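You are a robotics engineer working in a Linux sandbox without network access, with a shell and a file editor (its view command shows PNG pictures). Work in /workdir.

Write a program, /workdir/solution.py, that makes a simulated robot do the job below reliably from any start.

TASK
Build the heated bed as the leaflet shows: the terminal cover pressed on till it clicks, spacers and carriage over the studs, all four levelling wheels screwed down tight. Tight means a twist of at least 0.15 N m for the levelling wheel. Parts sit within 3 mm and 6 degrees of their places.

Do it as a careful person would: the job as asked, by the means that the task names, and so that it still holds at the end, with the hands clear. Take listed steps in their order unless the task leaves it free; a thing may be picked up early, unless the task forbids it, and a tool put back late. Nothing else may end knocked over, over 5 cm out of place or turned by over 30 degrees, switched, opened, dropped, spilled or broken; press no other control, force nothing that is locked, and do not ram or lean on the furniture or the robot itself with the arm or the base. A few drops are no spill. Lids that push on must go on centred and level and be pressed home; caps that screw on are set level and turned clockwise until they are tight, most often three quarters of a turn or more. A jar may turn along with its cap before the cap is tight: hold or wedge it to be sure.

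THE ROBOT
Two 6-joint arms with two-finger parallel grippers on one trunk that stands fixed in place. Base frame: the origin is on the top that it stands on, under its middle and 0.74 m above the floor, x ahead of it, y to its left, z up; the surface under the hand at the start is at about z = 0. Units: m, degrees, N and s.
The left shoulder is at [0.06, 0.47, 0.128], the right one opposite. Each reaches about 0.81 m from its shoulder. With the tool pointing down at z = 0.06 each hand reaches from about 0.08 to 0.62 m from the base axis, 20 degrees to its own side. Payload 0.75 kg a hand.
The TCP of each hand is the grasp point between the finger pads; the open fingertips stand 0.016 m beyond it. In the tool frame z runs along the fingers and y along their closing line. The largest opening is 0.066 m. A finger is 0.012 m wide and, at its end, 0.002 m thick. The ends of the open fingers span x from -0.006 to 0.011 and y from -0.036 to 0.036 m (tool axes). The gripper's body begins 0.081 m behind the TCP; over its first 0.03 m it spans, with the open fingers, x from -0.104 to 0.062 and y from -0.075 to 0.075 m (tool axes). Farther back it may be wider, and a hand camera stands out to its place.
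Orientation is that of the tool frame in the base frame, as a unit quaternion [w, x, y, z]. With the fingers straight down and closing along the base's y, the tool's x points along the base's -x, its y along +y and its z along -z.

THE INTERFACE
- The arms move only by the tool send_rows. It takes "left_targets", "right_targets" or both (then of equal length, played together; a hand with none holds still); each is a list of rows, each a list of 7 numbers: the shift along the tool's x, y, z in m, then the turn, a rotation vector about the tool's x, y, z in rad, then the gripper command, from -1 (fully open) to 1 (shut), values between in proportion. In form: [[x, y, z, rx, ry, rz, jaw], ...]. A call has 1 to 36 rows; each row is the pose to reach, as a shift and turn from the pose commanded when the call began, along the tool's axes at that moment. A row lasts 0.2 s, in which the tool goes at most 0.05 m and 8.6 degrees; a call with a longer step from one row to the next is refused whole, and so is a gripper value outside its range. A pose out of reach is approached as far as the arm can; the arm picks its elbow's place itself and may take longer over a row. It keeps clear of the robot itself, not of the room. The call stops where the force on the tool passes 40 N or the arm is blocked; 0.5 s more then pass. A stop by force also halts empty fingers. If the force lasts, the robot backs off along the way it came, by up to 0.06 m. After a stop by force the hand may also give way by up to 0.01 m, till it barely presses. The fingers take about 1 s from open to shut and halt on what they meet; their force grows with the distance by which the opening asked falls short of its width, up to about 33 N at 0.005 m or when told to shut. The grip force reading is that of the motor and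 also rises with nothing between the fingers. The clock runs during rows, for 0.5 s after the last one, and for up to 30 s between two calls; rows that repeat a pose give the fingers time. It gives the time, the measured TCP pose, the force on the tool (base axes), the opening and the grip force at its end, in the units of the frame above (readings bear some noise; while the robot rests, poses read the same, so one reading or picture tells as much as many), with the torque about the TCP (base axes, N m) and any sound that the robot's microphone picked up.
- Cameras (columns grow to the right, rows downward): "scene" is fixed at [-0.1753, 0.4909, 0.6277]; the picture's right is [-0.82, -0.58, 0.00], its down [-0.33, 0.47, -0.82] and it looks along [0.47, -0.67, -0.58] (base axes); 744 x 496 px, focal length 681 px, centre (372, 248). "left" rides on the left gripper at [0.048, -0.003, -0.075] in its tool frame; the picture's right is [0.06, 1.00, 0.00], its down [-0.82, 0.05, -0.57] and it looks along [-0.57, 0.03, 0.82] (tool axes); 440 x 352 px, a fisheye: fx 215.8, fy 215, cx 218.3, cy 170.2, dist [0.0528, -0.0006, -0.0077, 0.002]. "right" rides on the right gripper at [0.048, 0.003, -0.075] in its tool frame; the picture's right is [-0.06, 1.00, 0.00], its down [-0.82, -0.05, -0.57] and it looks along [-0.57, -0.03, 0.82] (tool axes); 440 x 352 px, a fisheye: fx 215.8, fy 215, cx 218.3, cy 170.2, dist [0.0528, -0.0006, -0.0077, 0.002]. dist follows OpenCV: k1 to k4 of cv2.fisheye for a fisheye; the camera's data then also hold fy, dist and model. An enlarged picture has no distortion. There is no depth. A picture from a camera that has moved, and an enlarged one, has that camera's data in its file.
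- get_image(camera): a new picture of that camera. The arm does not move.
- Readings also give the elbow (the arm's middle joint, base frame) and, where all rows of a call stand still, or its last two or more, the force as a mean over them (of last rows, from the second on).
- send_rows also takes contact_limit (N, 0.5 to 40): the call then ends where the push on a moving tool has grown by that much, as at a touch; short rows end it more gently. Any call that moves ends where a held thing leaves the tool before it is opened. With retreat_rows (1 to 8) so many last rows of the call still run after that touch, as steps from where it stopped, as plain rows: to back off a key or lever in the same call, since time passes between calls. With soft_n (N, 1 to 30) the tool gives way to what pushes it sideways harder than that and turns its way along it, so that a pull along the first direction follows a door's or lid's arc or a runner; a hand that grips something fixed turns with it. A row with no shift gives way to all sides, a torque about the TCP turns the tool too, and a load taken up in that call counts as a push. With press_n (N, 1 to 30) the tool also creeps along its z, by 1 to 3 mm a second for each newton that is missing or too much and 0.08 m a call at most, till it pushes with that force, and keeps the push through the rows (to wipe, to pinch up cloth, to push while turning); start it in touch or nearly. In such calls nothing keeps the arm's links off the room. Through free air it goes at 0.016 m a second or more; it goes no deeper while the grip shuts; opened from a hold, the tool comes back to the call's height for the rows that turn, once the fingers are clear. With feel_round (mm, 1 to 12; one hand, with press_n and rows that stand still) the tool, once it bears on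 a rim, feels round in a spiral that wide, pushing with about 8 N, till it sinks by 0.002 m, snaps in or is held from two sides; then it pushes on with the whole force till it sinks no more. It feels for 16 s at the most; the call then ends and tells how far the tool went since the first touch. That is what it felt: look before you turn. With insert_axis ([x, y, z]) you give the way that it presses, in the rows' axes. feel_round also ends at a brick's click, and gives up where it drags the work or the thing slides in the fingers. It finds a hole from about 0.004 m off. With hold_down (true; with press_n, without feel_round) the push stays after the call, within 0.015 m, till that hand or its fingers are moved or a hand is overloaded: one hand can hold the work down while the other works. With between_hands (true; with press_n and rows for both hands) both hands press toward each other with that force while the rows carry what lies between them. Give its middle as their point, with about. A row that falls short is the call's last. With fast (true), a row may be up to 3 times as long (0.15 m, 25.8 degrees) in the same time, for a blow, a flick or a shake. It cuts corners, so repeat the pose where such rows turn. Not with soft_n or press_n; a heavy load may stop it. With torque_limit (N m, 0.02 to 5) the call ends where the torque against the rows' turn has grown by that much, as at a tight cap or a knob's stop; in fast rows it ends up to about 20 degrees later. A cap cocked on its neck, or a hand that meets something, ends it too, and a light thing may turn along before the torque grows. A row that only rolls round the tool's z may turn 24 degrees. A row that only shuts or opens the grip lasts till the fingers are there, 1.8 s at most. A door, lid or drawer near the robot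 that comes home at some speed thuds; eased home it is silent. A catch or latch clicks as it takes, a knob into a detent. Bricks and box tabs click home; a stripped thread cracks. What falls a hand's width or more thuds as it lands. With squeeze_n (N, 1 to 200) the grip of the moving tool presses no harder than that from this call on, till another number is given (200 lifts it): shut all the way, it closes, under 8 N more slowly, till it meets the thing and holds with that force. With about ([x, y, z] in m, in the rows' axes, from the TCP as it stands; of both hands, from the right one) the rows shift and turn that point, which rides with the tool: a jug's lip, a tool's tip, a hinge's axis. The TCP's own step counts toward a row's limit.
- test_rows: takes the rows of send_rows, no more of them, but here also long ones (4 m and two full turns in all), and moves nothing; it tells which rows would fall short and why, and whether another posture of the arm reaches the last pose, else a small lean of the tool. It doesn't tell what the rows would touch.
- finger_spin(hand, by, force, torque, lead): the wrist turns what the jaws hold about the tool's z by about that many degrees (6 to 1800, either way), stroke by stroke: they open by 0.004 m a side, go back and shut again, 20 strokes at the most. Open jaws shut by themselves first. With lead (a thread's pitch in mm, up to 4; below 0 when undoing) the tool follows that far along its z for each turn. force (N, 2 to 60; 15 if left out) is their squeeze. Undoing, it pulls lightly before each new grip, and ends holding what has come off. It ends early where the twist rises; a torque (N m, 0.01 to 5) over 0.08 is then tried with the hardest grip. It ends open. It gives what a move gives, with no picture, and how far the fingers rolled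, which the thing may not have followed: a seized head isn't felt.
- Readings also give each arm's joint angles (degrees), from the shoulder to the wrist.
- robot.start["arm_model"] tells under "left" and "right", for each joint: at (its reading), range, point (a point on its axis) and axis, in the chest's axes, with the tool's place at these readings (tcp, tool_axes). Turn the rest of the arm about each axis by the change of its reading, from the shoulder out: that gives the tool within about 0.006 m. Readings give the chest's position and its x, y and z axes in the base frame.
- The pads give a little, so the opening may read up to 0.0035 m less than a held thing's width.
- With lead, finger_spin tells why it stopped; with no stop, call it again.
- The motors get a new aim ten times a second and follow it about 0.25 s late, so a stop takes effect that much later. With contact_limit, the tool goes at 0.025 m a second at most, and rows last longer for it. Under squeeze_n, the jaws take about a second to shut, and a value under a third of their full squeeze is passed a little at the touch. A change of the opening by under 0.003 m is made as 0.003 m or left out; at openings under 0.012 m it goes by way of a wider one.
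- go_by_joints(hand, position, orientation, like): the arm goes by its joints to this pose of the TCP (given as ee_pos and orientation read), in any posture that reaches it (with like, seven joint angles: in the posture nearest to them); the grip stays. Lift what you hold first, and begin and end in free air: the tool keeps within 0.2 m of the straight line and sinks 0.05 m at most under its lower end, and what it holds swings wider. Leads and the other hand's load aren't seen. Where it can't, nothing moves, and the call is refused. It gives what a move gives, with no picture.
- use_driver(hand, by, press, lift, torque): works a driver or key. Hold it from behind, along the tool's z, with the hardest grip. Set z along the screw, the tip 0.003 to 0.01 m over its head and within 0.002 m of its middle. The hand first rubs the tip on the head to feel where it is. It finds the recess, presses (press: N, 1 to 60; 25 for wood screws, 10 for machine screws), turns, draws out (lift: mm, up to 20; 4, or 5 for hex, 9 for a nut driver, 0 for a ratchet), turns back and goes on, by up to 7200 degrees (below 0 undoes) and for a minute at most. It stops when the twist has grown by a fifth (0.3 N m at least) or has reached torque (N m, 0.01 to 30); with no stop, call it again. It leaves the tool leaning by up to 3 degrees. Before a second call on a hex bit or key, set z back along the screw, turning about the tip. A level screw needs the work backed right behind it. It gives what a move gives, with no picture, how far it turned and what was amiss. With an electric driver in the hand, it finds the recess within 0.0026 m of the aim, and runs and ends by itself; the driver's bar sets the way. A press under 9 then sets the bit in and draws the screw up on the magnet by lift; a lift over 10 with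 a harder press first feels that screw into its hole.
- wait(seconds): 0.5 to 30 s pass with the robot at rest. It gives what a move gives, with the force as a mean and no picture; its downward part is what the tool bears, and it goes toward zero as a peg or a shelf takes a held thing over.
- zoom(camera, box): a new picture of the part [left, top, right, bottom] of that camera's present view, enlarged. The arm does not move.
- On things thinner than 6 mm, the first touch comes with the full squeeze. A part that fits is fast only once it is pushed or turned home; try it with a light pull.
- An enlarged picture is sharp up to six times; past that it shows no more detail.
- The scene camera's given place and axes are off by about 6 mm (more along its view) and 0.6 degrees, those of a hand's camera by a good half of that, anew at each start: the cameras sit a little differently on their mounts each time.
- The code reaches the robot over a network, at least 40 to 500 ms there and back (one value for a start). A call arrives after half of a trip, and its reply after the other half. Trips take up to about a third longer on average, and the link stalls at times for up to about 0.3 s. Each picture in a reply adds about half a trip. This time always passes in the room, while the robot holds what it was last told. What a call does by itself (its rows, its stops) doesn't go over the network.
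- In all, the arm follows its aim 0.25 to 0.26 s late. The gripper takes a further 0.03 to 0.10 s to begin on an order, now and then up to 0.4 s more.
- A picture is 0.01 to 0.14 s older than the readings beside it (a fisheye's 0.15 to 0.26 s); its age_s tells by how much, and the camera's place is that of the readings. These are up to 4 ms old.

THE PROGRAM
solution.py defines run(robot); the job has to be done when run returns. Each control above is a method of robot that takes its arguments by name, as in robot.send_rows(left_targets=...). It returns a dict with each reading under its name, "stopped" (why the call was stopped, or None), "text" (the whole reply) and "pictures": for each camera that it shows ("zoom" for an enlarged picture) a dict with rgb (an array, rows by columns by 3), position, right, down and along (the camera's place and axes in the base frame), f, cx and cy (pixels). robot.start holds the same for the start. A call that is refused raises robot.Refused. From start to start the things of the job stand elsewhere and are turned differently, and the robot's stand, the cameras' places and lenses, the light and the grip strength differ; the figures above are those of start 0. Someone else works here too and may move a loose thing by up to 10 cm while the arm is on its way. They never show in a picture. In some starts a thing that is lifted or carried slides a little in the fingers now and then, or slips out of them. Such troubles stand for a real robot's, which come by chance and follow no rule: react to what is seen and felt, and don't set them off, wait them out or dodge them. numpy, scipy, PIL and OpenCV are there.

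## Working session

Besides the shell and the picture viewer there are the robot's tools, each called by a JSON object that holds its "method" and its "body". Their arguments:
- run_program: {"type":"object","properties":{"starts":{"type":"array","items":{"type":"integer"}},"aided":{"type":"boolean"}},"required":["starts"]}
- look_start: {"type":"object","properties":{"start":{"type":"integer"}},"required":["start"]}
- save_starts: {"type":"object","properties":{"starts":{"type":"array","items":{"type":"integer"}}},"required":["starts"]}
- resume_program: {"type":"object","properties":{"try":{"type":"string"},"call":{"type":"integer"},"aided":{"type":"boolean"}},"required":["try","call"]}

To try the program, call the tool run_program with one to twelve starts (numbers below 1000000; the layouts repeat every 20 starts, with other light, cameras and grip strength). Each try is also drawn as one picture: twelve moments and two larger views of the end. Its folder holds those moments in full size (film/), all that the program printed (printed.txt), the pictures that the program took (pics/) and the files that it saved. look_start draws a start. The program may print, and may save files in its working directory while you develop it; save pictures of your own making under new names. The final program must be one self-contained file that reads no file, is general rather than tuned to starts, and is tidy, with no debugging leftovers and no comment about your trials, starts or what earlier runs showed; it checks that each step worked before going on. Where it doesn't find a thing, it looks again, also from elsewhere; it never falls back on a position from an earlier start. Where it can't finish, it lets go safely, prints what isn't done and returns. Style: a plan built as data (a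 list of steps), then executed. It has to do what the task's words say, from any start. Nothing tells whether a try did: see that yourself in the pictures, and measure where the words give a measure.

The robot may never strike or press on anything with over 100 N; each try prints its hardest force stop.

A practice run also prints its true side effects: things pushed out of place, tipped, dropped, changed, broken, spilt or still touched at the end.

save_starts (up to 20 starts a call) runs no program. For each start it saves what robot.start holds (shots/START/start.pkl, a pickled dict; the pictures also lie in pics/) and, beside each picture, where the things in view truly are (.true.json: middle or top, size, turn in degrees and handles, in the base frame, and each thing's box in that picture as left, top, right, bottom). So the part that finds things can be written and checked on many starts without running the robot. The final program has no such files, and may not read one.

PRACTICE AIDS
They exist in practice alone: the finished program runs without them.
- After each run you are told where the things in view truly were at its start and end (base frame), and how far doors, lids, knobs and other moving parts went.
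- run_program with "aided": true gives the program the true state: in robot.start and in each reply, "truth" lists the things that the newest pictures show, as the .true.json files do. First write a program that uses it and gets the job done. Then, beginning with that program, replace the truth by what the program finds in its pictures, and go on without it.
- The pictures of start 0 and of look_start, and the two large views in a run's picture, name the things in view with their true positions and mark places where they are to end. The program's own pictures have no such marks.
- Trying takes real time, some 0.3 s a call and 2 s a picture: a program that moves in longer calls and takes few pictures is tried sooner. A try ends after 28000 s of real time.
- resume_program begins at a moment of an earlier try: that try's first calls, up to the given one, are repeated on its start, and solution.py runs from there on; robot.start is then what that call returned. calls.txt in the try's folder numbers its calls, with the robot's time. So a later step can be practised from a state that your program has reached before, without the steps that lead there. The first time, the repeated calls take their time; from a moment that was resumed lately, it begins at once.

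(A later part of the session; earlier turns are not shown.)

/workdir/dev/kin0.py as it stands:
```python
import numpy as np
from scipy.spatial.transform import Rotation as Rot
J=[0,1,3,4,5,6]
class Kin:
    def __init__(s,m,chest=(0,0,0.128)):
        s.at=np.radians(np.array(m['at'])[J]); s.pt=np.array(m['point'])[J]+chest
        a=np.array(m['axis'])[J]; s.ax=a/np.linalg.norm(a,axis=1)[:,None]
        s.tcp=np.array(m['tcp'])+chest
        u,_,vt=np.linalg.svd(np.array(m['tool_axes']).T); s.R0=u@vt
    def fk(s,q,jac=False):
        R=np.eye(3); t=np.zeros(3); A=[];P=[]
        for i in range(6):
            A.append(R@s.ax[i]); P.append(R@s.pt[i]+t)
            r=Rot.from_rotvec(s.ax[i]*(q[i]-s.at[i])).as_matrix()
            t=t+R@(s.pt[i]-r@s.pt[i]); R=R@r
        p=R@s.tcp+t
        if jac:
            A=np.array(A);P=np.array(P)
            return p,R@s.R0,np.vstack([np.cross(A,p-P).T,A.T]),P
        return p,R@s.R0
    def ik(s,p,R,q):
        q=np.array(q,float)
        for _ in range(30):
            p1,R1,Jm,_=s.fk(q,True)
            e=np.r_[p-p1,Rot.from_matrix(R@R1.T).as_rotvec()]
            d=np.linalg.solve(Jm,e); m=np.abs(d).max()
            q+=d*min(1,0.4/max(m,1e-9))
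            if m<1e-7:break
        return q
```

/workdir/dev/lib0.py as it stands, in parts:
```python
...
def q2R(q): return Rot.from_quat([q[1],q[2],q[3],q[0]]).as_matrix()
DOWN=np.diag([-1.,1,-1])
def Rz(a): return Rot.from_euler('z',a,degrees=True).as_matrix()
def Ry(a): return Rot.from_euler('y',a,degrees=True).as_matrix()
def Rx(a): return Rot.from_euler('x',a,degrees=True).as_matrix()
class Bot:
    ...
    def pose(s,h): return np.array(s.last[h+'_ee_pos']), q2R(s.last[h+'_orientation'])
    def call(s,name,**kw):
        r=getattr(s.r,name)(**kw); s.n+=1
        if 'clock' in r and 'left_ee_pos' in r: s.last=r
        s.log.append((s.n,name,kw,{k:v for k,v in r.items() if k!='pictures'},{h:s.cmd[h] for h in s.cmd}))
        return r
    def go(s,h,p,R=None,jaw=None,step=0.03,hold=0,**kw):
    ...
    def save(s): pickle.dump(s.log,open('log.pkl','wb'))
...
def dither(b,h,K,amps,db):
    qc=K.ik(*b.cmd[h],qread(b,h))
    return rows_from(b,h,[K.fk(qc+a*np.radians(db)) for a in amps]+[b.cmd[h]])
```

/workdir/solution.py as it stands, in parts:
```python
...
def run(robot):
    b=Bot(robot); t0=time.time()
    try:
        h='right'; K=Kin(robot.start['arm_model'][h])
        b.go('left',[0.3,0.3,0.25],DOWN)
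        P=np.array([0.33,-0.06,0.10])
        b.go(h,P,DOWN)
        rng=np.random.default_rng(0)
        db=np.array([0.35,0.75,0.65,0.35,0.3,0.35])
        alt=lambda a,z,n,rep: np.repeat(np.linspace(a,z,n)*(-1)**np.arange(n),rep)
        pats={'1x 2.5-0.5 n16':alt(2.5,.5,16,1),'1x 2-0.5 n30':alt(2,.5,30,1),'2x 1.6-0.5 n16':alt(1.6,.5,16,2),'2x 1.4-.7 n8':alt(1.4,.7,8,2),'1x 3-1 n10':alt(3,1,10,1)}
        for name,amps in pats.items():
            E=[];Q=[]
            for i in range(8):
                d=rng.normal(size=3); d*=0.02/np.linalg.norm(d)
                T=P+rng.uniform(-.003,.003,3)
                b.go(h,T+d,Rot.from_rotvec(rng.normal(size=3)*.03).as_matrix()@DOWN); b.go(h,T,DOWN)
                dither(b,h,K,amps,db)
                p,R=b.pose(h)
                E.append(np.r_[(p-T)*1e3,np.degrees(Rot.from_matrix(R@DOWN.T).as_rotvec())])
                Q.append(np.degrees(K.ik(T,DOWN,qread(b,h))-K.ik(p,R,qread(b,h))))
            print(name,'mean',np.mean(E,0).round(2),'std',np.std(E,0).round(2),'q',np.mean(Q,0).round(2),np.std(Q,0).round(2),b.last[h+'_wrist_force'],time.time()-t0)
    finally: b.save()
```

{"method": "run_program", "body": {"starts": [19,2], "aided": true}}

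```text
start 19: the program crashed; ended at 6 s after 5 calls; force stops 0; side effects: none; picture: runs/004_start19/film.png
truly, at the start (base frame, m): silicone spacer middle [0.289, 0.225, 0.009], turned -3.0 degrees; silicone spacer middle [0.269, 0.048, 0.019], turned 162.0 degrees; silicone spacer middle [0.217, 0.086, 0.009], turned 95.0 degrees; silicone spacer middle [0.29, 0.083, 0.019], turned -10.0 degrees; bed carriage middle [0.401, 0.153, 0.019], turned 72.0 degrees; terminal cover middle [0.209, 0.024, 0.009], turned -79.0 degrees; levelling wheel middle [0.443, -0.054, 0.016], turned 81.0 degrees; levelling wheel middle [0.318, -0.28, 0.016], turned -67.0 degrees; levelling wheel middle [0.466, -0.281, 0.016], turned -127.0 degrees; levelling wheel middle [0.379, -0.254, 0.016], turned -4.0 degrees; heated bed middle [0.35, -0.06, 0.027], turned -90.0 degrees; bed kit board middle [0.35, -0.06, 0.008], turned -90.0 degrees; teal t-shirt middle [0.365, 0.423, 0.039], its own corners (two of the hem, then the upper outer ends) [[0.361, 0.343, 0.006], [0.342, 0.419, 0.005], [0.464, 0.44, 0.005], [0.292, 0.363, 0.007]], the middle of its top edge [0.418, 0.514, 0.005], 17% lying open; washing tub middle [0.375, 0.415, 0.03], turned 0.0 degrees; heated bed leaflet middle [0.65, -0.1, 0.133], turned -90.0 degrees; folded teal t-shirt middle [0.322, -0.5, 0.052], turned -90.0 degrees
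truly, at the end (base frame, m): silicone spacer middle [0.289, 0.225, 0.009], turned -3.0 degrees; silicone spacer middle [0.269, 0.048, 0.019], turned 162.0 degrees; silicone spacer middle [0.217, 0.086, 0.009], turned 95.0 degrees; silicone spacer middle [0.29, 0.083, 0.019], turned -10.0 degrees; bed carriage middle [0.401, 0.153, 0.019], turned 72.0 degrees; terminal cover middle [0.209, 0.024, 0.009], turned -79.0 degrees; levelling wheel middle [0.443, -0.054, 0.016], turned 81.0 degrees; levelling wheel middle [0.318, -0.28, 0.016], turned -67.0 degrees; levelling wheel middle [0.466, -0.281, 0.016], turned -127.0 degrees; levelling wheel middle [0.379, -0.254, 0.016], turned -4.0 degrees; heated bed middle [0.35, -0.06, 0.027], turned -90.0 degrees; bed kit board middle [0.35, -0.06, 0.008], turned -90.0 degrees; teal t-shirt middle [0.365, 0.423, 0.039], its own corners (two of the hem, then the upper outer ends) [[0.361, 0.343, 0.006], [0.342, 0.419, 0.005], [0.464, 0.44, 0.005], [0.292, 0.363, 0.007]], the middle of its top edge [0.418, 0.514, 0.005], 17% lying open; washing tub middle [0.375, 0.415, 0.03], turned 0.0 degrees; heated bed leaflet middle [0.65, -0.1, 0.133], turned -90.0 degrees; folded teal t-shirt middle [0.322, -0.5, 0.052], turned -90.0 degrees
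Traceback (most recent call last):
  File "solution.py", line 20, in run
    dither(b,h,K,amps,db)
    ~~~~~~^^^^^^^^^^^^^^^
  File "/workdir/dev/lib0.py", line 41, in dither
    return rows_from(b,h,[K.fk(qc+a*np.radians(db)) for a in amps]+[b.cmd[h]])
  File "/workdir/dev/lib0.py", line 37, in rows_from
    return b.call('send_rows',**{h+'_targets':rows},**kw)
           ~~~~~~^^^^^^^^^^^^^^^^^^^^^^^^^^^^^^^^^^^^^^^^
  File "/workdir/dev/lib0.py", line 15, in call
    r=getattr(s.r,name)(**kw); s.n+=1
Refused: row 2 steps farther than a row can; nothing moved

start 2: the program crashed; ended at 5 s after 5 calls; force stops 0; side effects: none; picture: runs/004_start2/film.png
truly, at the start (base frame, m): silicone spacer middle [0.391, 0.256, 0.019], turned -109.0 degrees; silicone spacer middle [0.242, 0.14, 0.019], turned 15.0 degrees; silicone spacer middle [0.213, -0.042, 0.009], turned 23.0 degrees; silicone spacer middle [0.178, -0.154, 0.009], turned 158.0 degrees; bed carriage middle [0.39, 0.17, 0.019], turned -84.0 degrees; terminal cover middle [0.236, -0.219, 0.017], turned 166.0 degrees; levelling wheel middle [0.453, -0.171, 0.016], turned 24.0 degrees; levelling wheel middle [0.443, 0.047, 0.016], turned -98.0 degrees; levelling wheel middle [0.451, -0.048, 0.016], turned 129.0 degrees; levelling wheel middle [0.379, -0.145, 0.016], turned -173.0 degrees; heated bed middle [0.35, -0.01, 0.027], turned -90.0 degrees; bed kit board middle [0.35, -0.01, 0.008], turned -90.0 degrees; heated bed leaflet middle [0.616, -0.002, 0.133], turned -97.0 degrees; teal t-shirt middle [0.365, 0.473, 0.039], its own corners (two of the hem, then the upper outer ends) [[0.361, 0.393, 0.006], [0.342, 0.469, 0.005], [0.464, 0.49, 0.005], [0.292, 0.413, 0.007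]], the middle of its top edge [0.418, 0.564, 0.005], 17% lying open; washing tub middle [0.375, 0.465, 0.03], turned 0.0 degrees; folded teal t-shirt middle [0.322, -0.45, 0.052], turned -90.0 degrees
truly, at the end (base frame, m): silicone spacer middle [0.391, 0.256, 0.019], turned -109.0 degrees; silicone spacer middle [0.242, 0.14, 0.019], turned 15.0 degrees; silicone spacer middle [0.213, -0.042, 0.009], turned 23.0 degrees; silicone spacer middle [0.178, -0.154, 0.009], turned 158.0 degrees; bed carriage middle [0.39, 0.17, 0.019], turned -84.0 degrees; terminal cover middle [0.236, -0.219, 0.017], turned 166.0 degrees; levelling wheel middle [0.453, -0.171, 0.016], turned 24.0 degrees; levelling wheel middle [0.443, 0.047, 0.016], turned -98.0 degrees; levelling wheel middle [0.451, -0.048, 0.016], turned 129.0 degrees; levelling wheel middle [0.379, -0.145, 0.016], turned -173.0 degrees; heated bed middle [0.35, -0.01, 0.027], turned -90.0 degrees; bed kit board middle [0.35, -0.01, 0.008], turned -90.0 degrees; teal t-shirt middle [0.365, 0.473, 0.039], its own corners (two of the hem, then the upper outer ends) [[0.361, 0.393, 0.006], [0.342, 0.469, 0.005], [0.464, 0.49, 0.005], [0.292, 0.413, 0.007]], the middle of its top edge [0.418, 0.564, 0.005], 17% lying open; heated bed leaflet middle [0.616, -0.002, 0.133], turned -97.0 degrees; washing tub middle [0.375, 0.465, 0.03], turned 0.0 degrees; folded teal t-shirt middle [0.322, -0.45, 0.052], turned -90.0 degrees
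Traceback (most recent call last):
  File "solution.py", line 20, in run
    dither(b,h,K,amps,db)
    ~~~~~~^^^^^^^^^^^^^^^
  File "/workdir/dev/lib0.py", line 41, in dither
    return rows_from(b,h,[K.fk(qc+a*np.radians(db)) for a in amps]+[b.cmd[h]])
  File "/workdir/dev/lib0.py", line 37, in rows_from
    return b.call('send_rows',**{h+'_targets':rows},**kw)
           ~~~~~~^^^^^^^^^^^^^^^^^^^^^^^^^^^^^^^^^^^^^^^^
  File "/workdir/dev/lib0.py", line 15, in call
    r=getattr(s.r,name)(**kw); s.n+=1
Refused: row 2 steps farther than a row can; nothing moved
```

```bash
cd /workdir; ls runs
```

```text
002_start3
003_start19
004_start19
004_start2
```

```bash
cd /workdir; sed -i 's/db=np.array(\[0.35,0.75,0.65,0.35,0.3,0.35\])/db=np.array([0.35,0.75,-0.65,0.35,0.3,0.35])/' solution.py
```

```text
(no output)
```

{"method": "run_program", "body": {"starts": [19,2], "aided": true}}

```text
start 19: the program ran to its end; ended at 268 s after 122 calls; force stops 0; side effects: none; picture: runs/005_start19/film.png
truly, at the start (base frame, m): silicone spacer middle [0.289, 0.225, 0.009], turned -3.0 degrees; silicone spacer middle [0.269, 0.048, 0.019], turned 162.0 degrees; silicone spacer middle [0.217, 0.086, 0.009], turned 95.0 degrees; silicone spacer middle [0.29, 0.083, 0.019], turned -10.0 degrees; bed carriage middle [0.401, 0.153, 0.019], turned 72.0 degrees; terminal cover middle [0.209, 0.024, 0.009], turned -79.0 degrees; levelling wheel middle [0.443, -0.054, 0.016], turned 81.0 degrees; levelling wheel middle [0.318, -0.28, 0.016], turned -67.0 degrees; levelling wheel middle [0.466, -0.281, 0.016], turned -127.0 degrees; levelling wheel middle [0.379, -0.254, 0.016], turned -4.0 degrees; heated bed middle [0.35, -0.06, 0.027],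 turned -90.0 degrees; bed kit board middle [0.35, -0.06, 0.008], turned -90.0 degrees; teal t-shirt middle [0.365, 0.423, 0.039], its own corners (two of the hem, then the upper outer ends) [[0.361, 0.343, 0.006], [0.342, 0.419, 0.005], [0.464, 0.44, 0.005], [0.292, 0.363, 0.007]], the middle of its top edge [0.418, 0.514, 0.005], 17% lying open; washing tub middle [0.375, 0.415, 0.03], turned 0.0 degrees; heated bed leaflet middle [0.65, -0.1, 0.133], turned -90.0 degrees; folded teal t-shirt middle [0.322, -0.5, 0.052], turned -90.0 degrees
truly, at the end (base frame, m): silicone spacer middle [0.289, 0.225, 0.009], turned -3.0 degrees; silicone spacer middle [0.269, 0.048, 0.019], turned 162.0 degrees; silicone spacer middle [0.217, 0.086, 0.009], turned 95.0 degrees; silicone spacer middle [0.29, 0.083, 0.019], turned -10.0 degrees; bed carriage middle [0.401, 0.153, 0.019], turned 72.0 degrees; terminal cover middle [0.209, 0.024, 0.009], turned -79.0 degrees; levelling wheel middle [0.443, -0.054, 0.016], turned 81.0 degrees; levelling wheel middle [0.318, -0.28, 0.016], turned -67.0 degrees; levelling wheel middle [0.466, -0.281, 0.016], turned -127.0 degrees; levelling wheel middle [0.379, -0.254, 0.016], turned -4.0 degrees; heated bed middle [0.35, -0.06, 0.027], turned -90.0 degrees; bed kit board middle [0.35, -0.06, 0.008], turned -90.0 degrees; teal t-shirt middle [0.365, 0.423, 0.039], its own corners (two of the hem, then the upper outer ends) [[0.361, 0.343, 0.006], [0.342, 0.419, 0.005], [0.464, 0.44, 0.005], [0.292, 0.363, 0.007]], the middle of its top edge [0.418, 0.514, 0.005], 17% lying open; washing tub middle [0.375, 0.415, 0.03], turned 0.0 degrees; heated bed leaflet middle [0.65, -0.1, 0.133], turned -90.0 degrees; folded teal t-shirt middle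 [0.322, -0.5, 0.052], turned -90.0 degrees
1x 2.5-0.5 n16 mean [-0.06 -0.17 -3.53 -0.44  0.23 -0.03] std [0.65 0.49 0.6  0.11 0.14 0.08] q [-0.02 -0.48  0.12  0.05 -0.13 -0.05] [0.03 0.03 0.16 0.11 0.11 0.1 ] [2.0, 1.3, 0.2] 32.264005184173584
1x 2-0.5 n30 mean [ 0.04 -0.24 -3.51 -0.42  0.2  -0.04] std [0.23 0.38 0.64 0.1  0.05 0.17] q [-0.01 -0.45  0.07  0.06 -0.08 -0.06] [0.02 0.06 0.08 0.07 0.15 0.17] [1.2, 1.2, -0.6] 72.90627908706665
2x 1.6-0.5 n16 mean [ 0.44 -0.44 -2.58 -0.42  0.13 -0.03] std [0.47 0.72 0.65 0.14 0.13 0.08] q [ 0.02 -0.39  0.15  0.12 -0.18 -0.03] [0.05 0.05 0.15 0.09 0.19 0.1 ] [-2.2, -2.5, -1.1] 115.85917592048645
2x 1.4-.7 n8 mean [ 0.48 -0.05 -2.66 -0.34  0.03 -0.07] std [0.3  0.47 0.49 0.1  0.11 0.08] q [-0.02 -0.38  0.12  0.17 -0.04 -0.12] [0.04 0.07 0.13 0.08 0.13 0.08] [2.4, 4.6, 0.0] 145.658278465271
1x 3-1 n10 mean [ 0.28 -0.29 -2.99 -0.4   0.11 -0.03] std [0.53 0.34 1.02 0.06 0.11 0.11] q [-0.   -0.4   0.09  0.13 -0.09 -0.06] [0.05 0.12 0.16 0.09 0.15 0.14] [0.3, 2.3, -0.6] 169.3596773147583

start 2: the program ran to its end; ended at 285 s after 122 calls; force stops 0; side effects: none; picture: runs/005_start2/film.png
truly, at the start (base frame, m): silicone spacer middle [0.391, 0.256, 0.019], turned -109.0 degrees; silicone spacer middle [0.242, 0.14, 0.019], turned 15.0 degrees; silicone spacer middle [0.213, -0.042, 0.009], turned 23.0 degrees; silicone spacer middle [0.178, -0.154, 0.009], turned 158.0 degrees; bed carriage middle [0.39, 0.17, 0.019], turned -84.0 degrees; terminal cover middle [0.236, -0.219, 0.017], turned 166.0 degrees; levelling wheel middle [0.453, -0.171, 0.016], turned 24.0 degrees; levelling wheel middle [0.443, 0.047, 0.016], turned -98.0 degrees; levelling wheel middle [0.451, -0.048, 0.016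], turned 129.0 degrees; levelling wheel middle [0.379, -0.145, 0.016], turned -173.0 degrees; heated bed middle [0.35, -0.01, 0.027], turned -90.0 degrees; bed kit board middle [0.35, -0.01, 0.008], turned -90.0 degrees; heated bed leaflet middle [0.616, -0.002, 0.133], turned -97.0 degrees; teal t-shirt middle [0.365, 0.473, 0.039], its own corners (two of the hem, then the upper outer ends) [[0.361, 0.393, 0.006], [0.342, 0.469, 0.005], [0.464, 0.49, 0.005], [0.292, 0.413, 0.007]], the middle of its top edge [0.418, 0.564, 0.005], 17% lying open; washing tub middle [0.375, 0.465, 0.03], turned 0.0 degrees; folded teal t-shirt middle [0.322, -0.45, 0.052], turned -90.0 degrees
truly, at the end (base frame, m): silicone spacer middle [0.391, 0.256, 0.019], turned -109.0 degrees; silicone spacer middle [0.242, 0.14, 0.019], turned 15.0 degrees; silicone spacer middle [0.213, -0.042, 0.009], turned 23.0 degrees; silicone spacer middle [0.178, -0.154, 0.009], turned 158.0 degrees; bed carriage middle [0.39, 0.17, 0.019], turned -84.0 degrees; terminal cover middle [0.236, -0.219, 0.017], turned 166.0 degrees; levelling wheel middle [0.453, -0.171, 0.016], turned 24.0 degrees; levelling wheel middle [0.443, 0.047, 0.016], turned -98.0 degrees; levelling wheel middle [0.451, -0.048, 0.016], turned 129.0 degrees; levelling wheel middle [0.379, -0.145, 0.016], turned -173.0 degrees; heated bed middle [0.35, -0.01, 0.027], turned -90.0 degrees; bed kit board middle [0.35, -0.01, 0.008], turned -90.0 degrees; teal t-shirt middle [0.365, 0.473, 0.039], its own corners (two of the hem, then the upper outer ends) [[0.361, 0.393, 0.006], [0.342, 0.469, 0.005], [0.464, 0.49, 0.005], [0.292, 0.413, 0.007]], the middle of its top edge [0.418, 0.564, 0.005], 17% lying open; heated bed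 leaflet middle [0.616, -0.002, 0.133], turned -97.0 degrees; washing tub middle [0.375, 0.465, 0.03], turned 0.0 degrees; folded teal t-shirt middle [0.322, -0.45, 0.052], turned -90.0 degrees
1x 2.5-0.5 n16 mean [-0.78  0.1  -2.63 -0.27  0.19  0.1 ] std [0.28 0.48 0.46 0.1  0.06 0.15] q [-0.08 -0.28 -0.04 -0.01 -0.01  0.02] [0.02 0.05 0.12 0.07 0.1  0.16] [1.4, 2.3, 0.0] 33.26701307296753
1x 2-0.5 n30 mean [-0.7  -0.07 -3.08 -0.34  0.21  0.17] std [0.29 0.45 0.41 0.1  0.07 0.08] q [-0.07 -0.34 -0.03  0.01 -0.03  0.1 ] [0.02 0.06 0.07 0.07 0.11 0.08] [-0.7, 0.0, -1.2] 75.66883301734924
2x 1.6-0.5 n16 mean [-0.01 -0.56 -2.24 -0.3   0.11  0.04] std [0.2  0.41 0.79 0.1  0.1  0.11] q [ 0.01 -0.23 -0.05  0.07 -0.03  0.03] [0.04 0.06 0.15 0.06 0.14 0.1 ] [-1.5, -2.2, -1.6] 120.7973222732544
2x 1.4-.7 n8 mean [ 0.2  -0.31 -2.22 -0.2   0.04 -0.04] std [0.4  0.34 0.66 0.15 0.1  0.1 ] q [ 0.01 -0.21 -0.09  0.08  0.1  -0.05] [0.06 0.09 0.08 0.04 0.17 0.09] [1.6, 2.4, -0.2] 152.00006699562073
1x 3-1 n10 mean [-0.13 -0.43 -2.26 -0.29  0.07  0.1 ] std [0.49 0.47 0.65 0.08 0.11 0.07] q [-0.02 -0.21 -0.08  0.1   0.02  0.05] [0.04 0.08 0.14 0.09 0.1  0.08] [2.5, 2.7, -0.3] 177.16144824028015
```

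```bash
cd /workdir; ls runs
```

```text
002_start3
003_start19
004_start19
004_start2
005_start19
005_start2
```

```bash
cd /workdir; cat >> dev/lib0.py <<'E'
class Cam:
    def __init__(s,d):
        s.d=d; s.p=np.array(d['position'],float)
        u,_,vt=np.linalg.svd(np.array([d['right'],d['down'],d['along']],float).T); s.R=u@vt
        s.f=d['f']; s.fy=d.get('fy',d['f']); s.c=np.array([d['cx'],d['cy']]); s.k=d.get('dist')
    def pix(s,X):
        X=np.atleast_2d(X)
        if s.k is None: xy=X[:,:2]/X[:,2:3]
        else:
            r=np.hypot(X[:,0],X[:,1]); th=np.arctan2(r,X[:,2]); k=s.k
            td=th*(1+k[0]*th**2+k[1]*th**4+k[2]*th**6+k[3]*th**8)
            xy=X[:,:2]*(td/np.maximum(r,1e-12))[:,None]
        return xy*[s.f,s.fy]+s.c
    def proj(s,P): return s.pix((np.atleast_2d(P)-s.p)@s.R)
def mount(robot,h):
    c=Cam(robot.start['pictures'][h]); p=np.array(robot.start[h+'_ee_pos']); R=q2R(robot.start[h+'_orientation'])
    return R.T@(c.p-p), R.T@c.R
def zoom_at(b,h,P,margin=15):
    t,Rm=mount(b.r,h); p,R=b.pose(h); c=Cam(b.r.start['pictures'][h]); c.p=p+R@t; c.R=R@Rm
    uv=c.proj(P); lo=np.maximum(uv.min(0)-margin,0); hi=np.minimum(uv.max(0)+margin,[440,352])
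    return b.call('zoom',camera=h,box=[int(lo[0]),int(lo[1]),int(hi[0]),int(hi[1])])
E
cat > solution.py <<'E'
import sys; sys.path.insert(0,'/workdir/dev')
from lib0 import *
def run(robot):
    b=Bot(robot); t0=time.time(); D=[]
    bed=[t for t in robot.start['truth'] if t['name']=='heated bed'][0]['centre']
    C=np.array([[bed[0]+sx*.058,bed[1]+sy*.065,z] for sx in(-1,1) for sy in(-1,1) for z in (0.013,0.044)])
    db=np.array([0.35,0.75,-0.65,0.35,0.3,0.35])
    alt=lambda a,z,n,rep: np.repeat(np.linspace(a,z,n)*(-1)**np.arange(n),rep)
    try:
      for h,o,sg in (('right','left',1),('left','right',-1)):
        K=Kin(robot.start['arm_model'][h])
        b.go(o,[0.25,sg*0.36,0.25],DOWN)
        def shot(tag):
            r=zoom_at(b,h,C); D.append(dict(h=h,tag=tag,pic=r['pictures']['zoom'],last={k:v for k,v in b.last.items() if k!='pictures'},cmd=b.cmd[h]))
        B=np.array([bed[0],bed[1],0])
        P=B+[0,0,0.11]
        for d in ([.03,0,0],[-.03,0,0],[0,.03,0],[0,-.03,0],[0,0,.03],[0,0,-.02]):
            b.go(h,P+d,Rz(d[0]*200)@Ry(d[1]*200)@Rx(d[2]*200)@DOWN); b.go(h,P,DOWN,hold=1); shot('dir')
        dither(b,h,K,alt(2,.5,16,1),db); shot('dith')
        for (dx,dy,z,yaw,pit,rol) in [(0,0,.18,0,0,0),(-.04,.05,.16,0,0,0),(-.04,-.05,.16,0,0,0),(.05,.05,.14,0,0,0),(.05,-.05,.14,0,0,0),
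              (0,0,.13,45,0,0),(0,0,.13,90,0,0),(0,0,.13,-45,0,0),(0,0,.13,-90,0,0),(-.03,0,.13,0,-20,0),(.06,0,.13,0,20,0),(0,-.04,.13,0,0,20),(0,.04,.13,0,0,-20),
              (.04,.04,.09,45,0,0),(.04,-.04,.09,-45,0,0),(0,.14,.2,0,0,0),(0,-.14,.2,0,0,0),(-.11,0,.2,0,0,0)]:
            b.go(h,B+[dx,dy,z],Rz(yaw)@Ry(pit)@Rx(rol)@DOWN,hold=1); 
            if b.last['stopped']: print(b.last['stopped']); b.cmd[h]=b.pose(h)
            shot('pose')
    finally: b.save(); pickle.dump((robot.start,D),open('data.pkl','wb'))
E
```

```text
(no output)
```

{"method": "run_program", "body": {"starts": [1,4,7], "aided": true}}

```text
start 1: the program ran to its end; ended at 121 s after 114 calls; force stops 0; side effects: none; picture: runs/006_start1/film.png
truly, at the start (base frame, m): silicone spacer middle [0.217, 0.189, 0.009], turned 36.0 degrees; silicone spacer middle [0.305, 0.094, 0.019], turned -6.0 degrees; silicone spacer middle [0.199, 0.029, 0.009], turned -34.0 degrees; silicone spacer middle [0.212, 0.086, 0.009], turned 51.0 degrees; bed carriage middle [0.39, 0.12, 0.019], turned -84.0 degrees; terminal cover middle [0.272, 0.069, 0.017], turned 95.0 degrees; levelling wheel middle [0.353, -0.163, 0.016], turned -70.0 degrees; levelling wheel middle [0.325, -0.271, 0.016], turned -13.0 degrees; levelling wheel middle [0.471, -0.247, 0.016], turned 0.0 degrees; levelling wheel middle [0.435, -0.173, 0.016], turned -119.0 degrees; heated bed middle [0.35, -0.06, 0.027], turned -90.0 degrees; bed kit board middle [0.35, -0.06, 0.008], turned -90.0 degrees; heated bed leaflet middle [0.64, 0.022, 0.133], turned -96.0 degrees; folded teal t-shirt middle [0.322, -0.5, 0.052], turned -90.0 degrees; folded teal t-shirt middle [0.333, -0.501, 0.031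], turned -89.0 degrees; teal t-shirt middle [0.365, 0.423, 0.039], its own corners (two of the hem, then the upper outer ends) [[0.361, 0.343, 0.006], [0.342, 0.419, 0.005], [0.464, 0.44, 0.005], [0.292, 0.363, 0.007]], the middle of its top edge [0.418, 0.514, 0.005], 17% lying open
truly, at the end (base frame, m): silicone spacer middle [0.217, 0.189, 0.009], turned 36.0 degrees; silicone spacer middle [0.305, 0.094, 0.019], turned -6.0 degrees; silicone spacer middle [0.199, 0.029, 0.009], turned -34.0 degrees; silicone spacer middle [0.212, 0.086, 0.009], turned 51.0 degrees; bed carriage middle [0.39, 0.12, 0.019], turned -84.0 degrees; terminal cover middle [0.272, 0.069, 0.017], turned 95.0 degrees; levelling wheel middle [0.353, -0.163, 0.016], turned -70.0 degrees; levelling wheel middle [0.325, -0.271, 0.016], turned -13.0 degrees; levelling wheel middle [0.471, -0.247, 0.016], turned 0.0 degrees; levelling wheel middle [0.435, -0.173, 0.016], turned -119.0 degrees; folded teal t-shirt middle [0.322, -0.5, 0.052], turned -90.0 degrees; folded teal t-shirt middle [0.333, -0.501, 0.031], turned -89.0 degrees; folded teal t-shirt middle [0.324, -0.498, 0.01], turned -91.0 degrees; heated bed middle [0.35, -0.06, 0.027], turned -90.0 degrees; bed kit board middle [0.35, -0.06, 0.008], turned -90.0 degrees; teal t-shirt middle [0.365, 0.423, 0.039], its own corners (two of the hem, then the upper outer ends) [[0.361, 0.343, 0.006], [0.342, 0.419, 0.005], [0.464, 0.44, 0.005], [0.292, 0.363, 0.007]], the middle of its top edge [0.418, 0.514, 0.005], 17% lying open

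start 4: the program ran to its end; ended at 122 s after 114 calls; force stops 0; side effects: none; picture: runs/006_start4/film.png
truly, at the start (base frame, m): silicone spacer middle [0.246, 0.176, 0.019], turned -25.0 degrees; silicone spacer middle [0.231, 0.111, 0.019], turned 37.0 degrees; silicone spacer middle [0.27, -0.214, 0.019], turned 151.0 degrees; silicone spacer middle [0.285, -0.175, 0.019], turned 158.0 degrees; bed carriage middle [0.361, 0.119, 0.019], turned -99.0 degrees; terminal cover middle [0.253, -0.08, 0.017], turned 12.0 degrees; levelling wheel middle [0.375, -0.184, 0.016], turned 105.0 degrees; levelling wheel middle [0.46, 0.017, 0.016], turned -105.0 degrees; levelling wheel middle [0.459, -0.164, 0.016], turned -157.0 degrees; levelling wheel middle [0.431, -0.279, 0.016], turned -126.0 degrees; heated bed middle [0.35, -0.06, 0.027], turned -90.0 degrees; bed kit board middle [0.35, -0.06, 0.008], turned -90.0 degrees; heated bed leaflet middle [0.644, -0.001, 0.133], turned -84.0 degrees; teal t-shirt middle [0.365, 0.423, 0.039], its own corners (two of the hem, then the upper outer ends) [[0.361, 0.343, 0.006], [0.342, 0.419, 0.005], [0.464, 0.44, 0.005], [0.292, 0.363, 0.007]], the middle of its top edge [0.418, 0.514, 0.005], 17% lying open; washing tub middle [0.375, 0.415, 0.03], turned 0.0 degrees; folded teal t-shirt middle [0.322, -0.5, 0.052], turned -90.0 degrees
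truly, at the end (base frame, m): silicone spacer middle [0.246, 0.176, 0.019], turned -25.0 degrees; silicone spacer middle [0.231, 0.111, 0.019], turned 37.0 degrees; silicone spacer middle [0.27, -0.214, 0.019], turned 151.0 degrees; silicone spacer middle [0.285, -0.175, 0.019], turned 158.0 degrees; bed carriage middle [0.361, 0.119, 0.019], turned -99.0 degrees; terminal cover middle [0.253, -0.08, 0.017], turned 12.0 degrees; levelling wheel middle [0.375, -0.184, 0.016], turned 105.0 degrees; levelling wheel middle [0.46, 0.017, 0.016], turned -105.0 degrees; levelling wheel middle [0.459, -0.164, 0.016], turned -157.0 degrees; levelling wheel middle [0.431, -0.279, 0.016], turned -126.0 degrees; folded teal t-shirt middle [0.322, -0.5, 0.052], turned -90.0 degrees; folded teal t-shirt middle [0.333, -0.501, 0.031], turned -89.0 degrees; folded teal t-shirt middle [0.324, -0.498, 0.01], turned -91.0 degrees; heated bed middle [0.35, -0.06, 0.027], turned -90.0 degrees; bed kit board middle [0.35, -0.06, 0.008], turned -90.0 degrees; teal t-shirt middle [0.365, 0.423, 0.039], its own corners (two of the hem, then the upper outer ends) [[0.361, 0.343, 0.006], [0.342, 0.419, 0.005], [0.464, 0.44, 0.005], [0.292, 0.363, 0.007]], the middle of its top edge [0.418, 0.514, 0.005], 17% lying open

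start 7: the program ran to its end; ended at 132 s after 114 calls; force stops 0; side effects: none; picture: runs/006_start7/film.png
truly, at the start (base frame, m): silicone spacer middle [0.232, 0.204, 0.019], turned 5.0 degrees; silicone spacer middle [0.252, 0.015, 0.019], turned 159.0 degrees; silicone spacer middle [0.269, -0.021, 0.019], turned 68.0 degrees; silicone spacer middle [0.194, 0.025, 0.009], turned 97.0 degrees; bed carriage middle [0.376, 0.094, 0.019], turned 60.0 degrees; terminal cover middle [0.261, -0.23, 0.017], turned 124.0 degrees; levelling wheel middle [0.473, -0.184, 0.016], turned 99.0 degrees; levelling wheel middle [0.323, -0.264, 0.016], turned -159.0 degrees; levelling wheel middle [0.463, -0.098, 0.016], turned -115.0 degrees; levelling wheel middle [0.394, -0.239, 0.016], turned -95.0 degrees; heated bed middle [0.35, -0.06, 0.027], turned -90.0 degrees; bed kit board middle [0.35, -0.06, 0.008], turned -90.0 degrees; teal t-shirt middle [0.365, 0.423, 0.039], its own corners (two of the hem, then the upper outer ends) [[0.361, 0.343, 0.006], [0.342, 0.419, 0.005], [0.464, 0.44, 0.005], [0.292, 0.363, 0.007]], the middle of its top edge [0.418, 0.514, 0.005], 17% lying open; washing tub middle [0.375, 0.415, 0.03], turned 0.0 degrees; heated bed leaflet middle [0.632, -0.023, 0.133], turned -96.0 degrees; folded teal t-shirt middle [0.322, -0.5, 0.052], turned -90.0 degrees
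truly, at the end (base frame, m): silicone spacer middle [0.232, 0.204, 0.019], turned 5.0 degrees; silicone spacer middle [0.252, 0.015, 0.019], turned 159.0 degrees; silicone spacer middle [0.269, -0.021, 0.019], turned 68.0 degrees; silicone spacer middle [0.194, 0.025, 0.009], turned 97.0 degrees; bed carriage middle [0.376, 0.094, 0.019], turned 60.0 degrees; terminal cover middle [0.261, -0.23, 0.017], turned 124.0 degrees; levelling wheel middle [0.473, -0.184, 0.016], turned 99.0 degrees; levelling wheel middle [0.323, -0.264, 0.016], turned -159.0 degrees; levelling wheel middle [0.463, -0.098, 0.016], turned -115.0 degrees; levelling wheel middle [0.394, -0.239, 0.016], turned -95.0 degrees; folded teal t-shirt middle [0.322, -0.5, 0.052], turned -90.0 degrees; folded teal t-shirt middle [0.333, -0.501, 0.031], turned -89.0 degrees; folded teal t-shirt middle [0.324, -0.498, 0.01], turned -91.0 degrees; heated bed middle [0.35, -0.06, 0.027], turned -90.0 degrees; bed kit board middle [0.35, -0.06, 0.008], turned -90.0 degrees; teal t-shirt middle [0.365, 0.423, 0.039], its own corners (two of the hem, then the upper outer ends) [[0.361, 0.343, 0.006], [0.342, 0.419, 0.005], [0.464, 0.44, 0.005], [0.292, 0.363, 0.007]], the middle of its top edge [0.418, 0.514, 0.005], 17% lying open
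```

```bash
cd /workdir; ls runs
```

```text
002_start3
003_start19
004_start19
004_start2
005_start19
005_start2
006_start1
006_start4
006_start7
```

```bash
cd /workdir; cat > /tmp/t.py <<'E'
import sys,pickle; sys.path.insert(0,'/workdir/dev')
from lib0 import *
ims=[]
for s in (1,4,7):
  st,D=pickle.load(open(f'runs/006_start{s}/data.pkl','rb'))
  for i in (0,12,13,20,25,38):
    d=D[i]; c=Cam(d['pic']); im=d['pic']['rgb'].copy()
    P=np.array([[.35+a*.058,-.06+b*.065,.013] for a,b in((-1,-1),(-1,1),(1,1),(1,-1))])
    cv2.polylines(im,[c.proj(P).astype(np.int32)],True,(0,255,0),1)
    ims.append(cv2.resize(im,(330,330),interpolation=cv2.INTER_AREA))
W=np.vstack([np.hstack(ims[i*6:i*6+6]) for i in range(3)])
cv2.imwrite('/tmp/a.png',W[...,::-1])
E
python3 /tmp/t.py
```

```text
(no output)
```

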